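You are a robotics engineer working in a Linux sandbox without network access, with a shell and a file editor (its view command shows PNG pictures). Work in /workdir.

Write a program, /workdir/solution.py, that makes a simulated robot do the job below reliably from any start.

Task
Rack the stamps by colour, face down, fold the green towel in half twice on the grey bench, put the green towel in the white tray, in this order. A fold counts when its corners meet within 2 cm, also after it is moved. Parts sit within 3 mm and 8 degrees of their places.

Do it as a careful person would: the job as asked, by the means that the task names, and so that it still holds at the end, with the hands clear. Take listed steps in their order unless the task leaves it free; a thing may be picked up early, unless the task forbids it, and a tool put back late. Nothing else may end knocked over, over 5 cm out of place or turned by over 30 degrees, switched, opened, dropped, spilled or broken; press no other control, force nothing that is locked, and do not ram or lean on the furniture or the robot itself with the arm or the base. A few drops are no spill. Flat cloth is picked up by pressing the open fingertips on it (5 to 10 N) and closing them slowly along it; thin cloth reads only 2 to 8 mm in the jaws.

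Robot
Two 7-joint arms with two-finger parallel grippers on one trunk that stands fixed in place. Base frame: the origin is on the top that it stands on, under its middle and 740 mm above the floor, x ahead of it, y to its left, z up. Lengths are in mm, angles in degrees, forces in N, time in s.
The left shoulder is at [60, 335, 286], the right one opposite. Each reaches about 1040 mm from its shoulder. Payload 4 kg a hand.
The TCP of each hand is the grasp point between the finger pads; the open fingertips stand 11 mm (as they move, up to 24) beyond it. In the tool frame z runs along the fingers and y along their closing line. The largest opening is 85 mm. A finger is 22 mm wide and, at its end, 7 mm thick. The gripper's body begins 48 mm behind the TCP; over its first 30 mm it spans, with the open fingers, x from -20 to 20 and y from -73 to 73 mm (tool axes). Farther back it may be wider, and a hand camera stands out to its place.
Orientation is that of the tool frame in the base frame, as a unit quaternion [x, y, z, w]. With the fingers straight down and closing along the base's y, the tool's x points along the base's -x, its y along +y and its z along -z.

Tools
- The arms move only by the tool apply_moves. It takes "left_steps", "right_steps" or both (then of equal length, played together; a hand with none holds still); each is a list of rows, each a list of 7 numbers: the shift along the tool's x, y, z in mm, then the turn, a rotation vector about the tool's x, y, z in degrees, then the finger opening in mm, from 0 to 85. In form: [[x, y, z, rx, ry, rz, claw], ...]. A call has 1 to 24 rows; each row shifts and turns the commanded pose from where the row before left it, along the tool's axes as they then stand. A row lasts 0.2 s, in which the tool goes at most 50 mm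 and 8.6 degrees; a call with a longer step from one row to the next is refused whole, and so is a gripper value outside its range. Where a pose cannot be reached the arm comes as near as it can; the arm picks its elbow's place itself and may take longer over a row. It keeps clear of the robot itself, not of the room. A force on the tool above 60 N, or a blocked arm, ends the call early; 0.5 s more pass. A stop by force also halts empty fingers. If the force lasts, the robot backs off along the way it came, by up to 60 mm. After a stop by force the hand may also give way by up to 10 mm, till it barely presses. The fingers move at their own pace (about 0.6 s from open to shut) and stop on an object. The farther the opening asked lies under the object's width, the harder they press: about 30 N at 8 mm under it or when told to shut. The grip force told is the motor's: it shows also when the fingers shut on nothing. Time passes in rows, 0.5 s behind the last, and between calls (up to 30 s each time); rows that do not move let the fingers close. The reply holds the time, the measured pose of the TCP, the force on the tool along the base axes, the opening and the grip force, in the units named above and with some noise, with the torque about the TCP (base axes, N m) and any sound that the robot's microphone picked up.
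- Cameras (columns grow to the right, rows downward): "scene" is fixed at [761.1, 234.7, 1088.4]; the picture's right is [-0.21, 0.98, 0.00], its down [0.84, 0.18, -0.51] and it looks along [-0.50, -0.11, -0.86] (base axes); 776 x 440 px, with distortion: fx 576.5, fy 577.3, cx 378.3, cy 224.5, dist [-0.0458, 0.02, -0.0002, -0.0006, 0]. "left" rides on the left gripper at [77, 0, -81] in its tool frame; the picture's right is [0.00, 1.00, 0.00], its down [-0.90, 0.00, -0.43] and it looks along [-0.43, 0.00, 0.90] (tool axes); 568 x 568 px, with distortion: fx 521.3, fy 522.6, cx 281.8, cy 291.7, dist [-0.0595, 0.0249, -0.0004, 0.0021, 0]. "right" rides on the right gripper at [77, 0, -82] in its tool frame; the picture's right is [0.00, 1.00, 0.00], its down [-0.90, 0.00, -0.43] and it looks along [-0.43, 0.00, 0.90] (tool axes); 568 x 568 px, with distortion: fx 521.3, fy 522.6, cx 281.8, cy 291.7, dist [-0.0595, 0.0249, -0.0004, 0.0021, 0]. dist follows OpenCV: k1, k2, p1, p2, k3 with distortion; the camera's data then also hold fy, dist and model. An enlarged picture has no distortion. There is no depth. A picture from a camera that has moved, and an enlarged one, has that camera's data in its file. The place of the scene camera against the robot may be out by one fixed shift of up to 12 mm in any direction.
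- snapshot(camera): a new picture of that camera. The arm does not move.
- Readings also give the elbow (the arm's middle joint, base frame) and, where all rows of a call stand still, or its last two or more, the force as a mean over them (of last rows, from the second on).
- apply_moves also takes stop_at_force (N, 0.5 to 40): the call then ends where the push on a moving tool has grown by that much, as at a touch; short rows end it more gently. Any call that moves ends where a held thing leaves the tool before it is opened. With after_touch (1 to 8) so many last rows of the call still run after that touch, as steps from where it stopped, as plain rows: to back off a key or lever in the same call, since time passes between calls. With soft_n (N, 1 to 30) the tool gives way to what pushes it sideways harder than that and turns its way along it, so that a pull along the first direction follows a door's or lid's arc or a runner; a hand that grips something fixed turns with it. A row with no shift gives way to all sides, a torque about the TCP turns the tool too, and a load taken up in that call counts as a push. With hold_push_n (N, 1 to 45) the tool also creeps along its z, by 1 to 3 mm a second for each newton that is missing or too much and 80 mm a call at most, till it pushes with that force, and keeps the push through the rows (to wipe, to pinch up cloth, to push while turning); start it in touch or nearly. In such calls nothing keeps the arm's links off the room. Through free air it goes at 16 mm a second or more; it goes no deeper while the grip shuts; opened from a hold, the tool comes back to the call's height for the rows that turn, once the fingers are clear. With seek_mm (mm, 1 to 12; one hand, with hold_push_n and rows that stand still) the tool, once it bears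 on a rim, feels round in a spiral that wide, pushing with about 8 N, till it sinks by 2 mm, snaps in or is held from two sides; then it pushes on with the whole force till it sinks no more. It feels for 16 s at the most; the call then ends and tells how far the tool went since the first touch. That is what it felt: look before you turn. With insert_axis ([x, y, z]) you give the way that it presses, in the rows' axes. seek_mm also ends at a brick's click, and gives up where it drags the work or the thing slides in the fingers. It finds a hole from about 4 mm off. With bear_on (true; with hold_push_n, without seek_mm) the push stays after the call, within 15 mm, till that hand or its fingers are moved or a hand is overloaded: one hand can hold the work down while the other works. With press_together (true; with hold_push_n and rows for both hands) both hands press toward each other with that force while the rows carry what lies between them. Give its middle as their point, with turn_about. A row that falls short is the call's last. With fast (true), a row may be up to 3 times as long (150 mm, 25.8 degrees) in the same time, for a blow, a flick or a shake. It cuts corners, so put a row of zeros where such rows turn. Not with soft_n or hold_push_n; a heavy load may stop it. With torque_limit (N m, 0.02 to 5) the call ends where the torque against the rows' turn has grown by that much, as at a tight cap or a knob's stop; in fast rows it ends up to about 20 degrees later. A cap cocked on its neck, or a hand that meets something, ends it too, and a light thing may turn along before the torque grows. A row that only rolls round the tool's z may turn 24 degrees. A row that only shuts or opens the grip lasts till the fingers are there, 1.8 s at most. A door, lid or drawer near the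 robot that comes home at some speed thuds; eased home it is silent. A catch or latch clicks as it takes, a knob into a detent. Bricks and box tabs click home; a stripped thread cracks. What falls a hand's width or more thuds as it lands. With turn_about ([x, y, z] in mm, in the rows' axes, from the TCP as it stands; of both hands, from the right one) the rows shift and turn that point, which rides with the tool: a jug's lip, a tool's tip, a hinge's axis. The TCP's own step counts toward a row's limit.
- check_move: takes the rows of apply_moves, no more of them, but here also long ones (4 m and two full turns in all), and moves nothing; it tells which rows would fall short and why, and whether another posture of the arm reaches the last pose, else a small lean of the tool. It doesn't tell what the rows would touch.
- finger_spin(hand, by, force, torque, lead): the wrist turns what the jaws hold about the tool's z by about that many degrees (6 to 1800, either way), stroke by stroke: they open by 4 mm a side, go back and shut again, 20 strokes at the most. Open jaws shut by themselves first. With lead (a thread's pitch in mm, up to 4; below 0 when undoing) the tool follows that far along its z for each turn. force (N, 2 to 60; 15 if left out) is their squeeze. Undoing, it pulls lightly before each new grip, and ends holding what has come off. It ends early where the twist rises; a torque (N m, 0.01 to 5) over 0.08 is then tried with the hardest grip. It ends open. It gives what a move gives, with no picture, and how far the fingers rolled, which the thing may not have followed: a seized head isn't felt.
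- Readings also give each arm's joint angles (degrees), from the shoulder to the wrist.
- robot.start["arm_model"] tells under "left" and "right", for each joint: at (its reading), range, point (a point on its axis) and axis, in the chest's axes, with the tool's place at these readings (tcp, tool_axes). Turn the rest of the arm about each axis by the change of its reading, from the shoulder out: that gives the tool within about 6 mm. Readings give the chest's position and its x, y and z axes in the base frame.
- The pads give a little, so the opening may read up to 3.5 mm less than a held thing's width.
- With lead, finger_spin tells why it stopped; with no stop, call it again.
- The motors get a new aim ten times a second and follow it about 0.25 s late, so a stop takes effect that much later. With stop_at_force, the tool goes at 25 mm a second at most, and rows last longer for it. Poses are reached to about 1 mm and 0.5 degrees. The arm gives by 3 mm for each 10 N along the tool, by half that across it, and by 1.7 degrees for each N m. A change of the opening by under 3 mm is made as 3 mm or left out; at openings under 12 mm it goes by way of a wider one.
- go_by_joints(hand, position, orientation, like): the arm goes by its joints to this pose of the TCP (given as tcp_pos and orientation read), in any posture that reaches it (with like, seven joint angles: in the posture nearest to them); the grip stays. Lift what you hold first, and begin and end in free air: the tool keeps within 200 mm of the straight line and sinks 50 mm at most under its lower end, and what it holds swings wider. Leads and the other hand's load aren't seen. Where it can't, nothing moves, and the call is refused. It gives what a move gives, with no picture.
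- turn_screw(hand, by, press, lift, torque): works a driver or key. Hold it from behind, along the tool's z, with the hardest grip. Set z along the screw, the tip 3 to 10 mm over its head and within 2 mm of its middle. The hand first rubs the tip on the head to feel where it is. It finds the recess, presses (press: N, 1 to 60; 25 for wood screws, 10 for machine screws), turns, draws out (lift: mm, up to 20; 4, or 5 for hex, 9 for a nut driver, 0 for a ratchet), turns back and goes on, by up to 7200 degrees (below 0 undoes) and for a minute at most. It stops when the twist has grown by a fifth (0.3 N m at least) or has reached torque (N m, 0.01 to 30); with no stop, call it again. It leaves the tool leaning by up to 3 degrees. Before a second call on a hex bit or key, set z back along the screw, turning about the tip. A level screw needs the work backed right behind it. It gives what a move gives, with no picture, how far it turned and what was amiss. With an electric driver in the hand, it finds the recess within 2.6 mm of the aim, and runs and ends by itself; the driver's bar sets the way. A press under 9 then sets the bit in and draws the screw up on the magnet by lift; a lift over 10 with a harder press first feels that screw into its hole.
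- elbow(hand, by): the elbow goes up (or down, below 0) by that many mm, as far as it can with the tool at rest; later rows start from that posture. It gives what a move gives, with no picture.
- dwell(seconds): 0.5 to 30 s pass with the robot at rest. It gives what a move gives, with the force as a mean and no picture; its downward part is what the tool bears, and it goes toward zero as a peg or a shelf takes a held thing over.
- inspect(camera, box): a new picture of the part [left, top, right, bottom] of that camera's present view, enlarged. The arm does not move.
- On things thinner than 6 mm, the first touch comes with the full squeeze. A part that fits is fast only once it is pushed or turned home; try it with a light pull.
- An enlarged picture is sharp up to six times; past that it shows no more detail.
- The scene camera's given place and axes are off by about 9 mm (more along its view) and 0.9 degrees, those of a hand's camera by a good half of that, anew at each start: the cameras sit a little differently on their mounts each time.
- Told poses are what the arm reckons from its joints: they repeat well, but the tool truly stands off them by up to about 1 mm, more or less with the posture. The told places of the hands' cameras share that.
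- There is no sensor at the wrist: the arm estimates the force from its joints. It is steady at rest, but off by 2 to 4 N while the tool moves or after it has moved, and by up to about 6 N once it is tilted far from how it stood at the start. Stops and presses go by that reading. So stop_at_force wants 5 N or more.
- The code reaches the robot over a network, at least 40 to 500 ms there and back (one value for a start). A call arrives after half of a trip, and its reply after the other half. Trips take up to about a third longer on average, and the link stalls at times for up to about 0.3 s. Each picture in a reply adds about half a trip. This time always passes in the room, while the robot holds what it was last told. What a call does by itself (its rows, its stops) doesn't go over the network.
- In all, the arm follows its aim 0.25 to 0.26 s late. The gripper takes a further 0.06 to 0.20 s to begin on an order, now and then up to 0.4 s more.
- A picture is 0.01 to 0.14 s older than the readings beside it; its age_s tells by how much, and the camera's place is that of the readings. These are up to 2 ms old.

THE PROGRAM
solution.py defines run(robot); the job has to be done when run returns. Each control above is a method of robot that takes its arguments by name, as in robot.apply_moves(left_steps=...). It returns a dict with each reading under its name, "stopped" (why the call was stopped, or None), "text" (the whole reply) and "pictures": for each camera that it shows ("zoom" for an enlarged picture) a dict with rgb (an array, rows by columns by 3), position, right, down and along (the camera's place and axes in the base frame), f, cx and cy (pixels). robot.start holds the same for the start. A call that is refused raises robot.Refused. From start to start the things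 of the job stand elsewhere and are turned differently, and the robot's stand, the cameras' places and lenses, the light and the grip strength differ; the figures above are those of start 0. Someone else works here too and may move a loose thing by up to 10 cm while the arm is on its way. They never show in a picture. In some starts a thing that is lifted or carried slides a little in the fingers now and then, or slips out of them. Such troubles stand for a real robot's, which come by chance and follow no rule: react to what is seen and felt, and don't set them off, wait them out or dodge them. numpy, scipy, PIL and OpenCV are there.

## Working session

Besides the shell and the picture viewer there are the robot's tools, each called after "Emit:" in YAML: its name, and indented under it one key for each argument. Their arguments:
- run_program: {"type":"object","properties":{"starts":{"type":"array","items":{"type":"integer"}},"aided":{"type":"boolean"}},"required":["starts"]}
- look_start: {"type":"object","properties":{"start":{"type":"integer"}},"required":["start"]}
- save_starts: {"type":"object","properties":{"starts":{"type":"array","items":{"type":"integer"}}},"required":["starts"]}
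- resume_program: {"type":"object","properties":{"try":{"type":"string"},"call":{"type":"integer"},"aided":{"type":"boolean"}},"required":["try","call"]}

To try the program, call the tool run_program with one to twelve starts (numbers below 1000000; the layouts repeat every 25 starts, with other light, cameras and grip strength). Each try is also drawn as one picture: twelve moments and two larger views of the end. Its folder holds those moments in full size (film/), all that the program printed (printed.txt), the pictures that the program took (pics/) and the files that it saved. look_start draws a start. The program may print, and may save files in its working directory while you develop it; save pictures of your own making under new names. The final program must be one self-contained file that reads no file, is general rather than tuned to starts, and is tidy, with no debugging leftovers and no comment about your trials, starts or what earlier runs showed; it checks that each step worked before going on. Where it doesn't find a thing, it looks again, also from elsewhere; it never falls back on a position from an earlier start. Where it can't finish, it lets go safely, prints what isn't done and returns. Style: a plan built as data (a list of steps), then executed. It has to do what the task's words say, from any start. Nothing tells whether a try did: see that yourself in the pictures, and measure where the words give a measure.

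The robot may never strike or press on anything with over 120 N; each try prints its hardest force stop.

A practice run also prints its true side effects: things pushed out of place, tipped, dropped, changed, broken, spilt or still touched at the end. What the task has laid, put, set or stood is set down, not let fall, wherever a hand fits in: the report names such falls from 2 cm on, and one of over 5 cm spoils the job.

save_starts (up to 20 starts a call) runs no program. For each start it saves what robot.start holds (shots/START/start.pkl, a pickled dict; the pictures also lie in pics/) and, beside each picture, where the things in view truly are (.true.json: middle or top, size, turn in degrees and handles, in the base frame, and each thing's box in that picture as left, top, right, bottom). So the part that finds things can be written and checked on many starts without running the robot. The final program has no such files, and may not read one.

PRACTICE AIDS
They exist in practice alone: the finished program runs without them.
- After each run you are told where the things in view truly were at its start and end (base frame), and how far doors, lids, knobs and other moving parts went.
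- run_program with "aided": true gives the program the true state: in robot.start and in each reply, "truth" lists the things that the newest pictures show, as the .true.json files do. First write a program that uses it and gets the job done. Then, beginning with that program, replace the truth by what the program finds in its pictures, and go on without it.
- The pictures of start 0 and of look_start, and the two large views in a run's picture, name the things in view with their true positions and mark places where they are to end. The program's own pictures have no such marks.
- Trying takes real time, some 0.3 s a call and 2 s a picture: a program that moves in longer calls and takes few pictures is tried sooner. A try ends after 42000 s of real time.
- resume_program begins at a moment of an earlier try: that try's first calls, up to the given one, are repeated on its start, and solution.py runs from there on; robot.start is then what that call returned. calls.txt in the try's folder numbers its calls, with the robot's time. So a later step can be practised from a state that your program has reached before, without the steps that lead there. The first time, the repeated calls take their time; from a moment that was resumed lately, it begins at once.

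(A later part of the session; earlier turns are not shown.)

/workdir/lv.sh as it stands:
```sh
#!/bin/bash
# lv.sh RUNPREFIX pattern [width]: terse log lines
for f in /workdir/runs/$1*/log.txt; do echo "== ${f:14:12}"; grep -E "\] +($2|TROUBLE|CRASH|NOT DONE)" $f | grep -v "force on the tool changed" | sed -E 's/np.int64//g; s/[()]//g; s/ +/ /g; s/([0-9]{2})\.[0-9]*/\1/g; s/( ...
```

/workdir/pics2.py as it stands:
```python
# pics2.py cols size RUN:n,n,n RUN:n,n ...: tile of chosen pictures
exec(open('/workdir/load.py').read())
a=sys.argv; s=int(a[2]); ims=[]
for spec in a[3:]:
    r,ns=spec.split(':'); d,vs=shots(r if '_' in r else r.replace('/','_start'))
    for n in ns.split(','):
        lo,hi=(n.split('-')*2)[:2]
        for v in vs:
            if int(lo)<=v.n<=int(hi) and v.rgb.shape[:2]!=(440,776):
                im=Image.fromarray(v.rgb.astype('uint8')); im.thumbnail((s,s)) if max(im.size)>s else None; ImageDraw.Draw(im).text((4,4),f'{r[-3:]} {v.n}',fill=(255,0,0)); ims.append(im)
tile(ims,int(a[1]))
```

Emit:
run_program:
  starts: [300,301,302,303,304,305,306,307,308,309,310,311]
  aided: true

```text
start 300: the program ran to its end; ended at 804 s after 484 calls; force stops 0; side effects: none; picture: runs/064_start300/film.png
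truly, at the start (base frame, mm): red clay stamp middle [395.0, -86.0, 25.0], turned 113.0 degrees; orange clay stamp middle [279.0, -161.0, 25.0], turned 35.0 degrees; yellow clay stamp middle [425.0, -265.0, 25.0], turned 19.0 degrees; green clay stamp middle [268.0, -88.0, 25.0], turned 104.0 degrees; blue clay stamp middle [289.0, -46.0, 25.0], turned -169.0 degrees; purple clay stamp middle [270.0, -237.0, 25.0], turned -82.0 degrees; pink clay stamp middle [353.0, -228.0, 25.0], turned -128.0 degrees; white clay stamp middle [188.0, -277.0, 25.0], turned -42.0 degrees; black clay stamp middle [217.0, 8.0, 25.0], turned 40.0 degrees; green towel middle [178.0, 152.0, 19.0], its own corners [[239.0, 262.0, 1.0], [172.0, 189.0, 1.0], [37.0, 133.0, 14.0], [115.0, 54.0, 1.0]], 22% lying open; grey bench top [100.0, 150.0, 0.0], turned 90.0 degrees; towel tray top [250.0, 510.0, 4.0], turned 90.0 degrees
truly, at the end (base frame, mm): red clay stamp middle [96.0, -213.0, 33.0], turned 68.0 degrees; orange clay stamp middle [96.0, -170.0, 33.0], turned 35.0 degrees; yellow clay stamp middle [96.0, -126.0, 33.0], turned 34.0 degrees; green clay stamp middle [141.0, -214.0, 33.0], turned 134.0 degrees; blue clay stamp middle [140.0, -171.0, 33.0], turned -168.0 degrees; purple clay stamp middle [140.0, -127.0, 33.0], turned -82.0 degrees; pink clay stamp middle [183.0, -214.0, 33.0], turned -128.0 degrees; white clay stamp middle [184.0, -169.0, 33.0], turned -41.0 degrees; black clay stamp middle [184.0, -125.0, 33.0], turned 39.0 degrees; green towel middle [270.0, 513.0, 8.0], its own corners [[211.0, 611.0, 12.0], [198.0, 606.0, 5.0], [194.0, 607.0, 7.0], [205.0, 609.0, 8.0]], 27% lying open; grey bench top [100.0, 150.0, 0.0], turned 90.0 degrees; towel tray top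 [250.0, 510.0, 4.0], turned 90.0 degrees

start 301: the program ran to its end; ended at 1043 s after 540 calls; force stops 0; side effects: none; picture: runs/064_start301/film.png
truly, at the start (base frame, mm): red clay stamp middle [403.0, -48.0, 25.0], turned 134.0 degrees; orange clay stamp middle [259.0, -208.0, 25.0], turned 92.0 degrees; yellow clay stamp middle [366.0, 11.0, 25.0], turned 42.0 degrees; green clay stamp middle [241.0, -1.0, 25.0], turned 2.0 degrees; blue clay stamp middle [218.0, -195.0, 25.0], turned 61.0 degrees; purple clay stamp middle [209.0, -254.0, 25.0], turned -117.0 degrees; pink clay stamp middle [372.0, -186.0, 25.0], turned 98.0 degrees; white clay stamp middle [261.0, -287.0, 25.0], turned -95.0 degrees; black clay stamp middle [304.0, -25.0, 25.0], turned -47.0 degrees; green towel middle [219.0, 165.0, 16.0], its own corners [[335.0, 195.0, 1.0], [240.0, 190.0, 1.0], [84.0, 241.0, 1.0], [115.0, 91.0, 1.0]], 25% lying open; grey bench top [100.0, 150.0, 0.0], turned 90.0 degrees; towel tray top [250.0, 510.0, 4.0], turned 90.0 degrees; white tray middle [250.0, 510.0, 15.0], turned 90.0 degrees
truly, at the end (base frame, mm): red clay stamp middle [96.0, -213.0, 33.0], turned 89.0 degrees; orange clay stamp middle [96.0, -170.0, 33.0], turned 105.0 degrees; yellow clay stamp middle [97.0, -126.0, 33.0], turned 42.0 degrees; green clay stamp middle [140.0, -214.0, 33.0], turned 106.0 degrees; blue clay stamp middle [139.0, -170.0, 33.0], turned 55.0 degrees; purple clay stamp middle [140.0, -126.0, 33.0], turned -132.0 degrees; pink clay stamp middle [184.0, -215.0, 33.0], turned 98.0 degrees; white clay stamp middle [184.0, -170.0, 33.0], turned -80.0 degrees; black clay stamp middle [185.0, -126.0, 33.0], turned -137.0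 degrees; green towel middle [210.0, 68.0, 4.0], its own corners [[131.0, 145.0, 26.0], [138.0, 124.0, 4.0], [127.0, 145.0, 18.0], [121.0, 141.0, 23.0]], 26% lying open; grey bench top [100.0, 150.0, 0.0], turned 90.0 degrees; towel tray top [250.0, 510.0, 4.0], turned 90.0 degrees; white tray middle [250.0, 510.0, 15.0], turned 90.0 degrees
put the towel in the tray: the left hand did not get to [213. 147.  32.]
put the towel in the tray: the left hand did not get to [213. 146.  32.]
put the towel in the tray: the left hand did not get to [213. 146.  32.]
put the towel in the tray: the left hand did not get to [214. 146.  32.]
put the towel in the tray: the left hand did not get to [213. 146.  32.]

start 302: the program ran to its end; ended at 1480 s after 715 calls; force stops 0; side effects: none; picture: runs/064_start302/film.png
truly, at the start (base frame, mm): red clay stamp middle [369.0, -4.0, 25.0], turned -71.0 degrees; orange clay stamp middle [207.0, -249.0, 25.0], turned -179.0 degrees; yellow clay stamp middle [292.0, -328.0, 25.0], turned 81.0 degrees; green clay stamp middle [294.0, -65.0, 25.0], turned 174.0 degrees; blue clay stamp middle [223.0, -165.0, 25.0], turned 61.0 degrees; purple clay stamp middle [262.0, -270.0, 25.0], turned 137.0 degrees; pink clay stamp middle [315.0, -395.0, 25.0], turned 68.0 degrees; white clay stamp middle [346.0, -259.0, 25.0], turned -18.0 degrees; black clay stamp middle [242.0, -42.0, 25.0], turned -14.0 degrees; green towel middle [132.0, 188.0, 20.0], its own corners [[221.0, 278.0, 1.0], [135.0, 227.0, 1.0], [-5.0, 208.0, 1.0], [129.0, 86.0, 1.0]], 26% lying open; towel tray top [250.0, 510.0, 4.0], turned 90.0 degrees
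truly, at the end (base frame, mm): red clay stamp middle [96.0, -215.0, 33.0], turned -27.0 degrees; orange clay stamp middle [96.0, -171.0, 33.0], turned -164.0 degrees; yellow clay stamp middle [95.0, -126.0, 33.0], turned -24.0 degrees; green clay stamp middle [141.0, -215.0, 33.0], turned -80.0 degrees; blue clay stamp middle [140.0, -170.0, 33.0], turned 61.0 degrees; purple clay stamp middle [140.0, -126.0, 33.0], turned 123.0 degrees; pink clay stamp middle [184.0, -215.0, 33.0], turned -52.0 degrees; white clay stamp middle [184.0, -171.0, 33.0], turned -18.0 degrees; black clay stamp middle [184.0, -126.0, 33.0], turned 0.0 degrees; green towel middle [257.0, 514.0, 8.0], its own corners [[192.0, 612.0, 12.0], [192.0, 610.0, 5.0], [187.0, 606.0, 6.0], [195.0, 610.0, 7.0]], 26% lying open; grey bench top [100.0, 150.0, 0.0], turned 90.0 degrees; towel tray top [250.0, 510.0, 4.0], turned 90.0 degrees
take the towel by a short side: the right hand has no hold of the towel
find the towel's flat side: the towel does not lie flat
spread the towel: the towel does not lie flat

start 303: the program ran to its end; ended at 1033 s after 608 calls; force stops 0; side effects: none; picture: runs/064_start303/film.png
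truly, at the start (base frame, mm): red clay stamp middle [371.0, -33.0, 25.0], turned -100.0 degrees; orange clay stamp middle [188.0, -270.0, 25.0], turned -143.0 degrees; yellow clay stamp middle [309.0, -105.0, 25.0], turned -118.0 degrees; green clay stamp middle [246.0, 41.0, 25.0], turned -135.0 degrees; blue clay stamp middle [248.0, -111.0, 25.0], turned 21.0 degrees; purple clay stamp middle [346.0, -204.0, 25.0], turned 56.0 degrees; pink clay stamp middle [338.0, -391.0, 25.0], turned 59.0 degrees; white clay stamp middle [240.0, -380.0, 25.0], turned -108.0 degrees; black clay stamp middle [242.0, -228.0, 25.0], turned -169.0 degrees; green towel middle [134.0, 170.0, 21.0], its own corners [[207.0, 275.0, 1.0], [110.0, 201.0, 2.0], [-6.0, 146.0, 15.0], [120.0, 37.0, 1.0]], 25% lying open; towel tray top [250.0, 510.0, 4.0], turned 90.0 degrees
truly, at the end (base frame, mm): red clay stamp middle [96.0, -214.0, 33.0], turned -145.0 degrees; orange clay stamp middle [97.0, -170.0, 33.0], turned -129.0 degrees; yellow clay stamp middle [96.0, -126.0, 33.0], turned -132.0 degrees; green clay stamp middle [141.0, -214.0, 33.0], turned -15.0 degrees; blue clay stamp middle [140.0, -169.0, 33.0], turned 36.0 degrees; purple clay stamp middle [141.0, -126.0, 33.0], turned 55.0 degrees; pink clay stamp middle [184.0, -214.0, 33.0], turned -60.0 degrees; white clay stamp middle [185.0, -169.0, 33.0], turned 147.0 degrees; black clay stamp middle [184.0, -127.0, 33.0], turned -168.0 degrees; green towel middle [273.0, 511.0, 9.0], its own corners [[203.0, 608.0, 7.0], [227.0, 614.0, 16.0], [204.0, 606.0, 10.0], [202.0, 606.0, 8.0]], 27% lying open; towel tray top [250.0, 510.0, 4.0], turned 90.0 degrees
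take the towel by a short side: no free corner of the towel is to be seen
take the towel by a short side: the towel's short side does not lie free

start 304: the program ran to its end; ended at 1344 s after 757 calls; force stops 0; side effects: none; picture: runs/064_start304/film.png
truly, at the start (base frame, mm): red clay stamp middle [376.0, 11.0, 25.0], turned 13.0 degrees; orange clay stamp middle [278.0, -166.0, 25.0], turned 81.0 degrees; yellow clay stamp middle [414.0, -240.0, 25.0], turned -143.0 degrees; green clay stamp middle [301.0, -48.0, 25.0], turned -25.0 degrees; blue clay stamp middle [180.0, -37.0, 25.0], turned -168.0 degrees; purple clay stamp middle [266.0, -259.0, 25.0], turned -41.0 degrees; pink clay stamp middle [355.0, -328.0, 25.0], turned 160.0 degrees; white clay stamp middle [366.0, -237.0, 25.0], turned 83.0 degrees; black clay stamp middle [362.0, -69.0, 25.0], turned 8.0 degrees; green towel middle [213.0, 193.0, 18.0], its own corners [[280.0, 289.0, 1.0], [213.0, 219.0, 1.0], [74.0, 160.0, 1.0], [266.0, 92.0, 1.0]], 24% lying open; grey bench top [100.0, 150.0, 0.0], turned 90.0 degrees; towel tray top [250.0, 510.0, 4.0], turned 90.0 degrees
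truly, at the end (base frame, mm): red clay stamp middle [96.0, -215.0, 33.0], turned 58.0 degrees; orange clay stamp middle [96.0, -171.0, 33.0], turned 81.0 degrees; yellow clay stamp middle [96.0, -126.0, 33.0], turned -143.0 degrees; green clay stamp middle [140.0, -214.0, 33.0], turned 81.0 degrees; blue clay stamp middle [140.0, -171.0, 33.0], turned -152.0 degrees; purple clay stamp middle [139.0, -127.0, 33.0], turned -56.0 degrees; pink clay stamp middle [184.0, -214.0, 33.0], turned 54.0 degrees; white clay stamp middle [184.0, -171.0, 33.0], turned 98.0 degrees; black clay stamp middle [184.0, -125.0, 33.0], turned 4.0 degrees; green towel middle [253.0, 512.0, 8.0], its own corners [[187.0, 608.0, 9.0], [181.0, 606.0, 14.0], [188.0, 608.0, 14.0], [194.0, 608.0, 5.0]], 27% lying open; grey bench top [100.0, 150.0, 0.0], turned 90.0 degrees; towel tray top [250.0, 510.0, 4.0], turned 90.0 degrees
take the towel by a short side: the right hand has no hold of the towel
take the towel by a short side: the right hand has no hold of the towel
spread the towel: the towel does not lie flat
spread the towel: the towel does not lie flat

start 305: the program ran to its end; ended at 1490 s after 762 calls; force stops 0; side effects: none; picture: runs/064_start305/film.png
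truly, at the start (base frame, mm): red clay stamp middle [407.0, -3.0, 25.0], turned 10.0 degrees; orange clay stamp middle [205.0, -285.0, 25.0], turned -101.0 degrees; yellow clay stamp middle [303.0, -49.0, 25.0], turned -159.0 degrees; green clay stamp middle [208.0, -75.0, 25.0], turned -123.0 degrees; blue clay stamp middle [253.0, -256.0, 25.0], turned 63.0 degrees; purple clay stamp middle [272.0, -113.0, 25.0], turned 91.0 degrees; pink clay stamp middle [385.0, -247.0, 25.0], turned 60.0 degrees; white clay stamp middle [287.0, -352.0, 25.0], turned 21.0 degrees; black clay stamp middle [387.0, -100.0, 25.0], turned 131.0 degrees; green towel middle [183.0, 141.0, 22.0], its own corners [[296.0, 192.0, 1.0], [171.0, 183.0, 1.0], [41.0, 182.0, 1.0], [108.0, 52.0, 1.0]], 23% lying open; grey bench top [100.0, 150.0, 0.0], turned 90.0 degrees; towel tray top [250.0, 510.0, 4.0], turned 90.0 degrees; white tray middle [250.0, 510.0, 15.0], turned 90.0 degrees
truly, at the end (base frame, mm): red clay stamp middle [96.0, -215.0, 33.0], turned -50.0 degrees; orange clay stamp middle [97.0, -170.0, 33.0], turned -101.0 degrees; yellow clay stamp middle [96.0, -127.0, 33.0], turned -159.0 degrees; green clay stamp middle [139.0, -214.0, 33.0], turned -123.0 degrees; blue clay stamp middle [140.0, -169.0, 33.0], turned 64.0 degrees; purple clay stamp middle [139.0, -127.0, 33.0], turned 76.0 degrees; pink clay stamp middle [184.0, -214.0, 33.0], turned 59.0 degrees; white clay stamp middle [184.0, -170.0, 33.0], turned 36.0 degrees; black clay stamp middle [183.0, -127.0, 33.0], turned 131.0 degrees; green towel middle [256.0, 511.0, 8.0], its own corners [[182.0, 603.0, 8.0], [180.0, 602.0, 10.0], [196.0, 609.0, 10.0], [190.0, 604.0, 5.0]], 27% lying open; grey bench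 top [100.0, 150.0, 0.0], turned 90.0 degrees; towel tray top [250.0, 510.0, 4.0], turned 90.0 degrees
take the towel by a short side: the towel's short side does not lie free
take the towel by a short side: the towel's short side does not come free
spread the towel: the towel does not lie flat
lay half of the towel down: the towel's side was not smooth when it was taken

start 306: the program ran to its end; ended at 840 s after 539 calls; force stops 0; side effects: none; picture: runs/064_start306/film.png
truly, at the start (base frame, mm): red clay stamp middle [399.0, -126.0, 25.0], turned 4.0 degrees; orange clay stamp middle [211.0, -328.0, 25.0], turned 97.0 degrees; yellow clay stamp middle [415.0, -191.0, 25.0], turned -132.0 degrees; green clay stamp middle [323.0, -8.0, 25.0], turned 172.0 degrees; blue clay stamp middle [228.0, -150.0, 25.0], turned 124.0 degrees; purple clay stamp middle [245.0, -205.0, 25.0], turned 102.0 degrees; pink clay stamp middle [333.0, -214.0, 25.0], turned 137.0 degrees; white clay stamp middle [242.0, -255.0, 25.0], turned 84.0 degrees; black clay stamp middle [277.0, -149.0, 25.0], turned 72.0 degrees; green towel middle [182.0, 167.0, 20.0], its own corners [[273.0, 261.0, 1.0], [187.0, 207.0, 1.0], [37.0, 146.0, 1.0], [216.0, 10.0, 1.0]], 31% lying open; grey bench top [100.0, 150.0, 0.0], turned 90.0 degrees; towel tray top [250.0, 510.0, 4.0], turned 90.0 degrees
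truly, at the end (base frame, mm): red clay stamp middle [97.0, -214.0, 33.0], turned -30.0 degrees; orange clay stamp middle [96.0, -171.0, 33.0], turned 111.0 degrees; yellow clay stamp middle [96.0, -126.0, 33.0], turned -131.0 degrees; green clay stamp middle [140.0, -215.0, 33.0], turned -173.0 degrees; blue clay stamp middle [140.0, -170.0, 33.0], turned 123.0 degrees; purple clay stamp middle [140.0, -125.0, 33.0], turned 87.0 degrees; pink clay stamp middle [185.0, -214.0, 33.0], turned 123.0 degrees; white clay stamp middle [184.0, -170.0, 33.0], turned 100.0 degrees; black clay stamp middle [184.0, -125.0, 33.0], turned 72.0 degrees; green towel middle [278.0, 517.0, 9.0], its own corners [[221.0, 617.0, 11.0], [221.0, 618.0, 6.0], [216.0, 618.0, 7.0], [219.0, 616.0, 9.0]], 26% lying open; grey bench top [100.0, 150.0, 0.0], turned 90.0 degrees; towel tray top [250.0, 510.0, 4.0], turned 90.0 degrees

start 307: the program ran to its end; ended at 982 s after 586 calls; force stops 0; side effects: none; picture: runs/064_start307/film.png
truly, at the start (base frame, mm): red clay stamp middle [385.0, -158.0, 25.0], turned -11.0 degrees; orange clay stamp middle [305.0, -275.0, 25.0], turned 25.0 degrees; yellow clay stamp middle [352.0, -202.0, 25.0], turned 179.0 degrees; green clay stamp middle [277.0, 1.0, 25.0], turned -112.0 degrees; blue clay stamp middle [264.0, -126.0, 25.0], turned -81.0 degrees; purple clay stamp middle [222.0, -287.0, 25.0], turned 157.0 degrees; pink clay stamp middle [432.0, -317.0, 25.0], turned 180.0 degrees; white clay stamp middle [364.0, -313.0, 25.0], turned -45.0 degrees; black clay stamp middle [399.0, -104.0, 25.0], turned 91.0 degrees; green towel middle [218.0, 164.0, 20.0], its own corners [[330.0, 208.0, 1.0],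 [238.0, 188.0, 1.0], [93.0, 228.0, 1.0], [229.0, 60.0, 1.0]], 25% lying open; grey bench top [100.0, 150.0, 0.0], turned 90.0 degrees; towel tray top [250.0, 510.0, 4.0], turned 90.0 degrees
truly, at the end (base frame, mm): red clay stamp middle [96.0, -213.0, 33.0], turned -27.0 degrees; orange clay stamp middle [96.0, -170.0, 33.0], turned 40.0 degrees; yellow clay stamp middle [96.0, -126.0, 33.0], turned 179.0 degrees; green clay stamp middle [139.0, -214.0, 33.0], turned -158.0 degrees; blue clay stamp middle [141.0, -170.0, 33.0], turned -81.0 degrees; purple clay stamp middle [140.0, -126.0, 33.0], turned 142.0 degrees; pink clay stamp middle [184.0, -213.0, 33.0], turned 74.0 degrees; white clay stamp middle [184.0, -170.0, 33.0], turned -15.0 degrees; black clay stamp middle [184.0, -125.0, 33.0], turned 1.0 degrees; green towel middle [271.0, 519.0, 8.0], its own corners [[211.0, 616.0, 10.0], [199.0, 616.0, 6.0], [205.0, 618.0, 5.0], [218.0, 612.0, 11.0]], 27% lying open; grey bench top [100.0, 150.0, 0.0], turned 90.0 degrees; towel tray top [250.0, 510.0, 4.0], turned 90.0 degrees
take the towel by a short side: no free corner of the towel is to be seen
take the opposite corner: stopped in row 17 (left hand): the held thing left the tool; the commanded pose is now the measured one
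lay half of the towel down: the towel's side was not smooth when it was taken

start 308: the program ran to its end; ended at 1080 s after 662 calls; force stops 0; side effects: none; picture: runs/064_start308/film.png
truly, at the start (base frame, mm): red clay stamp middle [276.0, 43.0, 25.0], turned 140.0 degrees; orange clay stamp middle [145.0, -313.0, 25.0], turned -144.0 degrees; yellow clay stamp middle [377.0, -142.0, 25.0], turned 73.0 degrees; green clay stamp middle [220.0, -27.0, 25.0], turned -33.0 degrees; blue clay stamp middle [235.0, -145.0, 25.0], turned 164.0 degrees; purple clay stamp middle [294.0, -156.0, 25.0], turned 120.0 degrees; pink clay stamp middle [367.0, -225.0, 25.0], turned -128.0 degrees; white clay stamp middle [249.0, -292.0, 25.0], turned 108.0 degrees; black clay stamp middle [221.0, -74.0, 25.0], turned -73.0 degrees; green towel middle [113.0, 172.0, 20.0], its own corners [[229.0, 218.0, 1.0], [136.0, 203.0, 1.0], [-22.0, 244.0, 1.0], [31.0, 55.0, 1.0]], 28% lying open; towel tray top [250.0, 510.0, 4.0], turned 90.0 degrees
truly, at the end (base frame, mm): red clay stamp middle [96.0, -213.0, 33.0], turned 80.0 degrees; orange clay stamp middle [95.0, -170.0, 33.0], turned -160.0 degrees; yellow clay stamp middle [96.0, -126.0, 33.0], turned 73.0 degrees; green clay stamp middle [140.0, -213.0, 33.0], turned 86.0 degrees; blue clay stamp middle [140.0, -170.0, 33.0], turned 164.0 degrees; purple clay stamp middle [140.0, -126.0, 33.0], turned 121.0 degrees; pink clay stamp middle [184.0, -214.0, 33.0], turned -128.0 degrees; white clay stamp middle [184.0, -170.0, 33.0], turned 93.0 degrees; black clay stamp middle [184.0, -127.0, 33.0], turned -73.0 degrees; green towel middle [257.0, 512.0, 8.0], its own corners [[193.0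, 609.0, 13.0], [194.0, 608.0, 5.0], [189.0, 608.0, 9.0], [186.0, 608.0, 11.0]], 26% lying open; grey bench top [100.0, 150.0, 0.0], turned 90.0 degrees; towel tray top [250.0, 510.0, 4.0], turned 90.0 degrees
find the towel's flat side: the towel does not lie flat
take the towel by a short side: the towel's short side does not lie free

start 309: the program ran to its end; ended at 940 s after 537 calls; force stops 0; side effects: none; picture: runs/064_start309/film.png
truly, at the start (base frame, mm): red clay stamp middle [332.0, 25.0, 25.0], turned 160.0 degrees; orange clay stamp middle [249.0, -235.0, 25.0], turned -136.0 degrees; yellow clay stamp middle [356.0, -112.0, 25.0], turned -110.0 degrees; green clay stamp middle [219.0, -13.0, 25.0], turned 124.0 degrees; blue clay stamp middle [248.0, -94.0, 25.0], turned 84.0 degrees; purple clay stamp middle [294.0, -176.0, 25.0], turned -26.0 degrees; pink clay stamp middle [411.0, -188.0, 25.0], turned 112.0 degrees; white clay stamp middle [240.0, -182.0, 25.0], turned 115.0 degrees; black clay stamp middle [361.0, 83.0, 25.0], turned 168.0 degrees; green towel middle [166.0, 168.0, 19.0], its own corners [[277.0, 230.0, 1.0], [161.0, 210.0, 2.0], [15.0, 207.0, 1.0], [135.0, 27.0, 1.0]], 35% lying open; grey bench top [100.0, 150.0, 0.0], turned 90.0 degrees; towel tray top [250.0, 510.0, 4.0], turned 90.0 degrees; white tray middle [250.0, 510.0, 15.0], turned 90.0 degrees
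truly, at the end (base frame, mm): red clay stamp middle [95.0, -214.0, 33.0], turned 101.0 degrees; orange clay stamp middle [96.0, -171.0, 33.0], turned -136.0 degrees; yellow clay stamp middle [96.0, -125.0, 33.0], turned -110.0 degrees; green clay stamp middle [139.0, -214.0, 33.0], turned -131.0 degrees; blue clay stamp middle [140.0, -170.0, 33.0], turned 100.0 degrees; purple clay stamp middle [140.0, -126.0, 33.0], turned -41.0 degrees; pink clay stamp middle [183.0, -214.0, 33.0], turned 112.0 degrees; white clay stamp middle [184.0, -170.0, 33.0], turned 115.0 degrees; black clay stamp middle [183.0, -126.0, 33.0], turned -103.0 degrees; green towel middle [304.0, 531.0, 10.0], its own corners [[240.0, 619.0, 32.0], [229.0, 619.0, 11.0], [225.0, 619.0, 13.0], [238.0, 621.0, 26.0]], 26% lying open; grey bench top [100.0, 150.0, 0.0], turned 90.0 degrees; towel tray top [250.0, 510.0, 4.0], turned 90.0 degrees; white tray middle [250.0, 510.0, 15.0], turned 90.0 degrees
check the towel in the tray: the towel does not lie inside the tray
check the towel in the tray: the towel does not lie inside the tray
check the towel in the tray: the towel does not lie inside the tray

start 310: the program ran to its end; ended at 1340 s after 733 calls; force stops 0; side effects: none; picture: runs/064_start310/film.png
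truly, at the start (base frame, mm): red clay stamp middle [310.0, -48.0, 25.0], turned -168.0 degrees; orange clay stamp middle [193.0, -313.0, 25.0], turned -82.0 degrees; yellow clay stamp middle [378.0, -194.0, 25.0], turned 91.0 degrees; green clay stamp middle [319.0, 44.0, 25.0], turned 88.0 degrees; blue clay stamp middle [249.0, -153.0, 25.0], turned -64.0 degrees; purple clay stamp middle [262.0, -314.0, 25.0], turned -5.0 degrees; pink clay stamp middle [421.0, -192.0, 25.0], turned -44.0 degrees; white clay stamp middle [330.0, -189.0, 25.0], turned 93.0 degrees; black clay stamp middle [388.0, -42.0, 25.0], turned -158.0 degrees; green towel middle [150.0, 173.0, 21.0], its own corners [[242.0, 264.0, 1.0], [156.0, 212.0, 1.0], [1.0, 138.0, 1.0], [200.0, 54.0, 1.0]], 28% lying open; grey bench top [100.0, 150.0, 0.0], turned 90.0 degrees; towel tray top [250.0, 510.0, 4.0], turned 90.0 degrees
truly, at the end (base frame, mm): red clay stamp middle [97.0, -214.0, 33.0], turned -48.0 degrees; orange clay stamp middle [96.0, -171.0, 33.0], turned -80.0 degrees; yellow clay stamp middle [96.0, -125.0, 33.0], turned 77.0 degrees; green clay stamp middle [140.0, -213.0, 33.0], turned 88.0 degrees; blue clay stamp middle [141.0, -170.0, 33.0], turned -65.0 degrees; purple clay stamp middle [140.0, -125.0, 33.0], turned -19.0 degrees; pink clay stamp middle [184.0, -214.0, 33.0], turned -45.0 degrees; white clay stamp middle [184.0, -169.0, 33.0], turned 108.0 degrees; black clay stamp middle [184.0, -126.0, 33.0], turned 112.0 degrees; green towel middle [258.0, 512.0, 8.0], its own corners [[186.0, 609.0, 12.0], [191.0, 607.0, 10.0], [196.0, 609.0, 5.0], [194.0, 608.0, 13.0]], 26% lying open; grey bench top [100.0, 150.0, 0.0], turned 90.0 degrees; towel tray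 top [250.0, 510.0, 4.0], turned 90.0 degrees
check the first fold: the towel's corners do not meet
lay half of the towel down: the towel's side was not smooth when it was taken

start 311: the program ran to its end; ended at 1063 s after 648 calls; force stops 0; side effects: none; picture: runs/064_start311/film.png
truly, at the start (base frame, mm): red clay stamp middle [379.0, 22.0, 25.0], turned 39.0 degrees; orange clay stamp middle [219.0, -219.0, 25.0], turned 178.0 degrees; yellow clay stamp middle [418.0, -142.0, 25.0], turned 92.0 degrees; green clay stamp middle [225.0, 56.0, 25.0], turned 176.0 degrees; blue clay stamp middle [243.0, -175.0, 25.0], turned 122.0 degrees; purple clay stamp middle [286.0, -94.0, 25.0], turned 87.0 degrees; pink clay stamp middle [306.0, -178.0, 25.0], turned -109.0 degrees; white clay stamp middle [226.0, -129.0, 25.0], turned -160.0 degrees; black clay stamp middle [272.0, -17.0, 25.0], turned 20.0 degrees; green towel middle [122.0, 140.0, 19.0], its own corners [[227.0, 203.0, 1.0], [135.0, 174.0, 1.0], [-5.0, 187.0, 1.0], [126.0, 10.0, 1.0]], 28% lying open; towel tray top [250.0, 510.0, 4.0], turned 90.0 degrees
truly, at the end (base frame, mm): red clay stamp middle [96.0, -215.0, 33.0], turned 84.0 degrees; orange clay stamp middle [96.0, -170.0, 33.0], turned 163.0 degrees; yellow clay stamp middle [96.0, -127.0, 33.0], turned 92.0 degrees; green clay stamp middle [140.0, -215.0, 33.0], turned -169.0 degrees; blue clay stamp middle [140.0, -171.0, 33.0], turned 137.0 degrees; purple clay stamp middle [140.0, -127.0, 33.0], turned 72.0 degrees; pink clay stamp middle [184.0, -215.0, 33.0], turned -124.0 degrees; white clay stamp middle [184.0, -170.0, 33.0], turned -161.0 degrees; black clay stamp middle [184.0,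 -126.0, 33.0], turned 16.0 degrees; green towel middle [253.0, 514.0, 9.0], its own corners [[193.0, 613.0, 12.0], [191.0, 607.0, 13.0], [195.0, 606.0, 14.0], [179.0, 613.0, 5.0]], 26% lying open; towel tray top [250.0, 510.0, 4.0], turned 90.0 degrees
take the towel by a short side: the towel's short side does not lie free
spread the towel: the towel does not lie flat
```

```bash
cd /workdir && ./lv.sh 064 'STEP 1[1-9]|ends|fold|laid|face|slid|\[stop' 150 | awk '/^==/{print; next} /STEP 11/{next} /STEP/{next} {print}' | grep -v "take the towel by\|spread the\|take the opp" | awk '/^==/{printf "%s", buf; buf=""; print; next} /ends \{\[3[0-9][0-9],2/{buf=""} {buf=buf $0 "\n"} END{printf "%s", buf}' | sed -E 's/\{[^}]*\} T/T/; s/\[\[[-0-9., ]*\],([0-9.]+),\[[-0-9., ]*\],([0-9.]+)\]/\1 \2/' | cut -c1-110
```

```text
== 064_start300
370 ends {[341,217],[349,-75]} 293 T[[348,-74,3],[342,218,1],[275,218,110],[275,-77,110]]
376 laid T[[349,-74,1],[342,219,1],[344,220,3],[351,-74,2]]
382 [stop] stopped in row 3 left hand: the held thing left the tool; the commanded pose is now the measured on
398 fold T[[449,114,1],[154,137,1],[153,137,3],[447,117,2]]
398 fold is 3.7 [2.3 -1.4] 104
408 slid T[[464,124,1],[167,125,1],[166,125,3],[461,127,3]]
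411 face 2.3 2.3
419 ends {[170,125],[164,-65]} 190 T[[267,123,115],[172,126,1],[171,126,3],[266,123,116]]
431 fold T[[168,127,8],[168,125,1],[167,125,3],[161,127,3]]
431 fold is 4.4 [6.2 2.6] 107
441 slid T[[339,130,8],[337,128,1],[336,128,3],[332,130,3]]
454 face 13 14
482 fold T[[211,611,12],[198,606,5],[194,607,7],[205,609,8]]
482 fold is 1.6 [4.8 0.6] 107
== 064_start301
395 ends {[334,213],[343,-81]} 295 T[[343,-78,4],[321,207,5],[275,219,111],[275,-77,109]]
401 laid T[[341,-80,3],[360,206,4],[383,208,18],[341,-84,5]]
407 [stop] stopped in row 3 left hand: the held thing left the tool; the commanded pose is now the measured on
418 fold T[[443,122,3],[158,158,4],[156,181,19],[446,122,5]]
418 fold is 5.2 [-0.7 -5.1] 99
430 slid T[[461,155,2],[174,128,4],[168,149,19],[464,156,5]]
433 face 2.5 2.5
438 ends {[163,143],[164,-36]} 180 T[[266,154,111],[176,129,4],[170,151,19],[265,154,115]]
449 fold T[[131,145,26],[138,124,4],[127,145,18],[121,141,23]]
449 fold is 1.9 [7.3 -3.8] 104
455 TROUBLE put the towel in the tray the left hand did not get to [213 147 32]
467 fold T[[131,145,26],[138,124,4],[127,145,18],[121,141,23]]
467 fold is -0.9 [4.9 -3.6] 104
475 TROUBLE put the towel in the tray the left hand did not get to [213 146 32]
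487 fold T[[131,145,26],[138,124,4],[127,145,18],[121,141,23]]
487 fold is -0.5 [4.7 -3.5] 104
494 TROUBLE put the towel in the tray the left hand did not get to [213 146 32]
506 fold T[[131,145,26],[138,124,4],[127,145,18],[121,141,23]]
506 fold is -0.6 [6.2 -3.3] 104
514 TROUBLE put the towel in the tray the left hand did not get to [214 146 32]
526 fold T[[131,145,26],[138,124,4],[127,145,18],[121,141,23]]
526 fold is -1.1 [5.1 -3.5] 104
533 TROUBLE put the towel in the tray the left hand did not get to [213 146 32]
540 NOT DONE put the towel in the tray
== 064_start302
605 ends {[361,217],[363,-77]} 294 T[[361,-75,7],[361,218,1],[276,219,112],[274,-72,104]]
611 laid T[[361,-74,6],[362,219,1],[362,221,3],[358,-72,11]]
627 fold T[[443,117,5],[151,141,1],[144,134,2],[439,116,8]]
627 fold is 5.6 [-3.6 -6.8] 101
638 slid T[[462,127,5],[168,129,1],[162,122,2],[458,126,7]]
641 face 2.4 2.4
646 ends {[171,129],[175,-68]} 198 T[[266,128,109],[171,128,1],[166,122,2],[266,125,107]]
658 fold T[[169,131,6],[170,130,1],[165,124,2],[175,130,4]]
658 fold is 3.7 [-0.6 1.6] 105
668 slid T[[338,125,6],[335,124,1],[331,118,2],[341,124,3]]
681 face 7.2 6.3
713 fold T[[192,612,12],[192,610,5],[187,606,6],[195,610,7]]
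713 fold is 3.1 [-0.9 0.6] 104
== 064_start303
496 ends {[360,226],[357,-70]} 296 T[[360,225,4],[357,-70,1],[275,-77,106],[276,216,111]]
502 laid T[[363,225,3],[357,-70,1],[357,-71,3],[361,226,4]]
508 [stop] stopped in row 3 left hand: the held thing left the tool; the commanded pose is now the measured on
523 fold T[[153,142,3],[450,117,1],[450,116,3],[152,139,4]]
523 fold is 1.3 [-2.7 -6.0] 100
533 slid T[[168,134,3],[465,130,-3],[465,130,1],[167,131,4]]
536 face 2.4 2.8
541 ends {[171,133],[165,-56]} 190 T[[171,135,3],[267,129,118],[267,129,118],[171,132,4]]
552 fold T[[175,135,2],[179,137,13],[171,137,7],[173,133,3]]
552 fold is 3.8 [-0.7 -0.4] 104
562 slid T[[338,136,2],[344,138,12],[335,137,6],[337,133,3]]
575 face 14 14
606 fold T[[203,608,7],[227,614,16],[204,606,10],[202,606,8]]
606 fold is -3.0 [0.8 -2.3] 103
== 064_start304
650 ends {[358,217],[357,-75]} 293 T[[275,218,112],[274,-74,113],[359,-74,1],[354,216,10]]
656 laid T[[359,219,9],[359,-75,2],[359,-74,1],[356,217,2]]
662 [stop] stopped in row 3 left hand: the held thing left the tool; the commanded pose is now the measured on
673 fold T[[152,134,9],[445,122,2],[445,121,1],[153,133,3]]
673 fold is 2.9 [2.3 -6.6 ] 103
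684 slid T[[170,127,10],[464,128,0],[463,128,-1],[171,127,4]]
687 face 2.5 2.5
692 ends {[169,125],[174,-64]} 189 T[[172,128,10],[266,126,117],[267,128,115],[172,128,4]]
704 fold T[[166,126,7],[159,124,13],[167,125,12],[166,126,1]]
704 fold is 2.8 [7.9 3.2] 107
714 slid T[[336,132,6],[328,130,11],[337,131,10],[336,132,1]]
727 face 6.4 4.5
755 fold T[[187,608,9],[181,606,14],[188,608,14],[194,608,5]]
755 fold is 2.9 [9.9 3.0] 107
== 064_start305
645 ends {[352,208],[351,-85]} 293 T[[275,216,108],[275,-77,113],[349,-84,1],[353,209,1]]
651 laid T[[354,209,7],[354,-86,3],[353,-85,1],[353,209,1]]
657 [stop] stopped in row 3 left hand: the held thing left the tool; the commanded pose is now the measured on
669 fold T[[147,134,5],[443,125,2],[443,124,1],[148,134,1]]
669 fold is 3.5 [1.5 -4.0] 101
680 slid T[[166,129,5],[462,131,2],[461,130,1],[166,129,1]]
683 face 2.4 2.4
688 ends {[167,129],[167,-64]} 194 T[[170,129,6],[265,127,117],[266,127,116],[170,128,1]]
701 fold T[[160,126,3],[155,126,5],[167,129,6],[160,126,1]]
701 fold is 0.6 [7.0 0.1 ] 105
711 slid T[[330,129,3],[325,129,5],[338,131,6],[330,129,1]]
732 face 7.2 4.4
760 fold T[[182,603,8],[180,602,10],[196,609,10],[190,604,5]]
760 fold is -1.9 [8.2 0.4] 104
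== 064_start306
421 ends {[343,219],[344,-78]} 298 T[[344,-76,4],[340,218,8],[274,218,109],[275,-75,110]]
427 laid T[[344,-76,2],[342,219,1],[345,219,3],[346,-75,3]]
433 [stop] stopped in row 3 left hand: the held thing left the tool; the commanded pose is now the measured on
444 fold T[[449,117,3],[153,130,1],[152,131,3],[446,121,3]]
444 fold is 7.1 [5.6 -4.3 ] 105
455 slid T[[466,125,1],[169,128,1],[169,129,3],[464,128,1]]
458 face 2.4 2.4
466 ends {[172,128],[169,-61]} 190 T[[267,124,117],[173,128,1],[173,129,3],[267,126,114]]
478 fold T[[175,132,5],[172,128,1],[171,129,3],[179,135,4]]
478 fold is 4.7 [0.9 4.2] 109
488 slid T[[342,135,7],[336,130,1],[335,131,3],[344,137,6]]
501 face 8.0 8.0
536 fold T[[221,617,11],[221,618,6],[216,618,7],[219,616,9]]
536 fold is 0.8 [0.6 -0.5] 105
== 064_start307
468 ends {[327,224],[324,-70]} 295 T[[275,-71,115],[276,214,123],[330,223,1],[321,-69,7]]
474 laid T[[331,-71,6],[340,223,2],[339,223,1],[323,-70,5]]
480 [stop] stopped in row 3 left hand: the held thing left the tool; the commanded pose is now the measured on
491 fold T[[445,126,5],[150,144,3],[152,148,1],[446,112,6]]
491 fold is 1.5 [1.4 -3.7] 102
502 slid T[[462,136,2],[167,131,3],[169,135,1],[465,121,3]]
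505 face 2.9 2.5
510 ends {[170,135],[171,-59]} 195 T[[264,134,114],[169,132,3],[172,137,1],[265,120,117]]
521 fold T[[173,136,4],[168,132,2],[171,136,1],[175,127,7]]
521 fold is 1.0 [1.4 -0.8] 104
531 slid T[[336,135,5],[330,131,2],[333,135,1],[339,126,7]]
548 face 15 14
584 fold T[[211,616,10],[199,616,6],[205,618,5],[218,612,11]]
584 fold is -5.5 [4.5 1.4] 104
== 064_start308
552 ends {[331,233],[349,-62]} 296 T[[349,-62,5],[333,233,1],[275,215,114],[274,-78,106]]
558 laid T[[348,-62,2],[335,233,1],[338,233,7],[348,-62,4]]
564 [stop] stopped in row 3 left hand: the held thing left the tool; the commanded pose is now the measured on
579 fold T[[445,120,3],[149,139,1],[149,140,7],[445,122,5]]
579 fold is 3.5 [-0.8 -2.3 ] 101
589 slid T[[464,127,1],[167,132,1],[167,133,7],[464,129,3]]
592 face 2.4 2.4
597 ends {[168,132],[163,-59]} 192 T[[265,126,115],[169,133,1],[170,133,7],[264,127,116]]
608 fold T[[166,134,10],[168,135,1],[168,135,7],[165,136,9]]
608 fold is 3.4 [1.2 -1.2 ] 104
618 slid T[[335,136,9],[335,136,1],[336,136,6],[332,137,8]]
631 face 6.7 6.5
659 fold T[[193,609,13],[194,608,5],[189,608,9],[186,608,11]]
659 fold is 1.1 [3.9 -1.0] 103
== 064_start309
405 ends {[346,214],[349,-85]} 299 T[[347,-79,12],[347,215,1],[274,218,109],[275,-73,110]]
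411 laid T[[350,-80,7],[347,215,1],[349,216,2],[348,-79,10]]
417 [stop] stopped in row 3 left hand: the held thing left the tool; the commanded pose is now the measured on
428 fold T[[443,125,4],[146,136,1],[145,137,3],[440,124,7]]
428 fold is 4.5 [-1.6 -8. ] 101
439 slid T[[465,130,3],[167,130,1],[167,131,3],[462,129,6]]
442 face 2.3 2.3
447 ends {[169,128],[169,-63]} 192 T[[265,126,119],[170,128,1],[170,129,3],[264,125,116]]
460 fold T[[174,132,6],[169,127,1],[168,128,3],[173,130,3]]
460 fold is 1.3 [-2.2 1.4] 105
470 slid T[[340,133,6],[333,128,1],[333,128,3],[338,131,3]]
483 face 14 3.9
515 TROUBLE check the towel in the tray the towel does not lie inside the tray
527 TROUBLE check the towel in the tray the towel does not lie inside the tray
536 TROUBLE check the towel in the tray the towel does not lie inside the tray
537 NOT DONE check the towel in the tray
== 064_start310
624 ends {[349,218],[351,-78]} 297 T[[273,-75,114],[275,214,113],[351,218,1],[348,-74,11]]
629 laid T[[357,-78,12],[355,216,12],[353,218,1],[354,-75,8]]
635 [stop] stopped in row 3 left hand: the held thing left the tool; the commanded pose is now the measured on
647 fold T[[447,127,8],[156,143,12],[153,145,1],[447,122,5]]
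647 fold is 1.8 [0.8 -1.6] 102
658 slid T[[464,134,8],[171,133,12],[168,135,1],[464,130,4]]
661 face 2.3 2.3
666 ends {[173,133],[168,-59]} 192 T[[265,132,119],[176,132,11],[173,134,1],[266,128,117]]
678 fold T[[158,134,9],[166,133,7],[165,133,1],[158,129,10]]
678 fold is 2.8 [4.0 2.7] 107
688 slid T[[330,136,9],[337,135,7],[336,135,1],[332,132,10]]
701 face 6.6 6.6
730 fold T[[186,609,12],[191,607,10],[196,609,5],[194,608,13]]
730 fold is 3.0 [6.3 0.8] 105
== 064_start311
537 ends {[339,213],[341,-79]} 292 T[[274,218,107],[276,-76,109],[340,-76,8],[340,215,1]]
543 laid T[[340,216,9],[342,-79,9],[341,-76,7],[340,215,1]]
560 fold T[[151,134,9],[444,118,8],[444,115,6],[151,136,1]]
560 fold is 3.6 [2.8 -3.0] 103
571 slid T[[167,123,9],[461,128,5],[461,126,3],[167,126,1]]
574 face 2.4 2.4
582 ends {[171,123],[172,-71]} 195 T[[170,122,9],[264,124,115],[265,123,114],[170,124,1]]
594 fold T[[172,122,9],[173,126,11],[178,124,10],[172,124,1]]
594 fold is 5.6 [-1.1 0.2] 104
604 slid T[[336,121,9],[337,125,10],[343,123,9],[335,123,1]]
617 face 13 7.2
645 fold T[[193,613,12],[191,607,13],[195,606,14],[179,613,5]]
645 fold is -2.6 [-1.1 5.0] 103
```

```bash
cd /workdir && ./lv.sh 064_start301 'kite|pinch|triangle|keep|hem|ends|fold|sharp|laid|face|\[stop|hold' 150 | head -40; ./lv.sh 064_start310 'kite|pinch|triangle|keep|hem|ends|fold|sharp|laid|face|\[stop' 150 | head -24; python3 pics2.py 4 380 064/301:366-450
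```

```text
== 064_start301
281 pinch right [116 90 0.] 49 104 229 0 T[[335,195,1],[240,190,1],[84,241,1],[115,91,1]]
291 pinch right [113 81 0.] 52 92 229 0 T[[335,195,1],[240,190,1],[84,241,1],[112,82,1]]
296 hold [2.5]
307 kite [339 100 0.] 397 104 14 T[[157,-5,1],[339,101,1],[242,-81,8],[313,-295,146]]
312 pinch left [338 100 0.] -124 107 54 0 T[[157,-5,1],[339,101,1],[242,-81,8],[313,-295,146]]
316 [stop] stopped in row 2 left hand: the held thing left the tool; the commanded pose is now the measured one
322 pinch left [347 99 0.] -128 87 55 0 T[[159,-5,1],[348,101,1],[243,-82,8],[313,-295,146]]
328 hold [2.5,2.5]
329 hold [2.5,2.5]
335 hold [2.5,2.5]
345 triangle left [426 145 0.] 254 T[[427,147,1],[213,307,36],[422,13,1],[219,-163,23]]
349 pinch right [427 147 0.] -169 91 9.3 0 T[[427,147,1],[210,310,27],[422,13,1],[219,-163,23]]
355 hold [2.5,2.5]
356 hold [2.5,2.5]
356 hold [2.5,2.5]
357 hold [2.5,2.5]
358 hold [2.5,2.5]
361 hem [0.4,[372,-92],[408,205],5,[90,94]] T[[172,-70,187],[163,200,184],[394,184,1],[362,-112,1]]
362 hold [2.5,2.5]
372 hem [0.2,[361,-112],[394,182],4,[91,92]] T[[281,-55,2],[255,206,17],[394,184,1],[363,-112,1]]
372 sharp 88
372 sharp 89
386 face [[-1.5,-1.9,2.4],1.5,[-1.2,-1.8,-1.9],2.1]
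387 hold [1.5,2.1]
388 hold [1.5,2.1]
389 hold [1.5,1.5]
390 hold [1.5,1.5]
391 hold [1.5,1.5]
393 sharp 90
395 sharp 85
395 ends {[334,213],[343,-81]} 295 T[[343,-78,4],[321,207,5],[275,219,111],[275,-77,109]]
396 hold [1.5,1.5]
401 laid T[[341,-80,3],[360,206,4],[383,208,18],[341,-84,5]]
407 [stop] stopped in row 3 left hand: the held thing left the tool; the commanded pose is now the measured one
418 fold T[[443,122,3],[158,158,4],[156,181,19],[446,122,5]]
418 fold is 5.2 [-0.7 -5.1] 99
433 face [[-2.9,-1.1,6. ],2.5,[-1.9,-2.2,1. ],2.5]
434 hold [2.5,2.5]
436 sharp 93
== 064_start310
305 pinch right [201 55 0.] 142 108 323 0 T[[242,264,1],[156,212,1],[1,138,1],[200,54,1]]
322 kite [171 11 0.] 341 132 41 T[[156,-11,22],[295,-30,1],[202,-80,23],[288,-305,124]]
326 pinch left [175 23 0.] -57 131 123 0 T[[156,-11,22],[295,-30,1],[202,-80,23],[288,-305,124]]
350 triangle right [460 5. 0.] 261 T[[187,244,1],[351,313,1],[436,49,3],[202,-95,1]]
355 pinch left [463 7. 0.] 165 95 365 0 T[[187,244,1],[350,313,1],[436,49,3],[199,-91,4]]
368 hem [0.5,[410,-39],[369,242],9,[102,117]] T[[416,-28,1],[371,258,10],[156,190,166],[146,-49,147]]
380 hem [0.3,[417,-25],[371,261],9,[101,102]] T[[416,-28,1],[371,258,10],[245,215,13],[246,-70,13]]
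380 sharp 99
380 sharp 100
392 face [[0.3,-0.6],1.6,[3.6,2.2,1.7],1.6]
399 sharp 96
401 sharp 88
401 ends {[361,215],[363,-79]} 294 T[[274,-79,106],[274,214,110],[362,214,1],[364,-78,2]]
407 laid T[[362,-79,3],[361,215,9],[363,214,1],[365,-79,1]]
413 [stop] stopped in row 3 left hand: the held thing left the tool; the commanded pose is now the measured one
424 fold T[[443,117,3],[149,131,8],[149,138,1],[445,121,1]]
424 fold is 4.4 [-0.5 -12] 102
424 TROUBLE check the first fold the towel's corners do not meet
434 pinch right [429 -73 0.] 129 99 309 0 T[[443,117,3],[149,131,8],[149,138,1],[445,121,1]]
451 kite [268 -5. 0.] 301 100 35 T[[234,-292,1],[312,-21,4],[266,-4,1],[206,-263,1]]
455 pinch left [267 -4. 0.] -95 99 83 0 T[[234,-292,1],[312,-21,4],[266,-4,1],[206,-263,1]]
471 kite [252 175 0.] 301 100 33 T[[215,268,1],[328,450,119],[306,467,139],[150,299,1]]
474 pinch right [261 159 0.] 89 83 261 0 T[[215,268,1],[328,450,119],[306,467,139],[150,299,1]]
```

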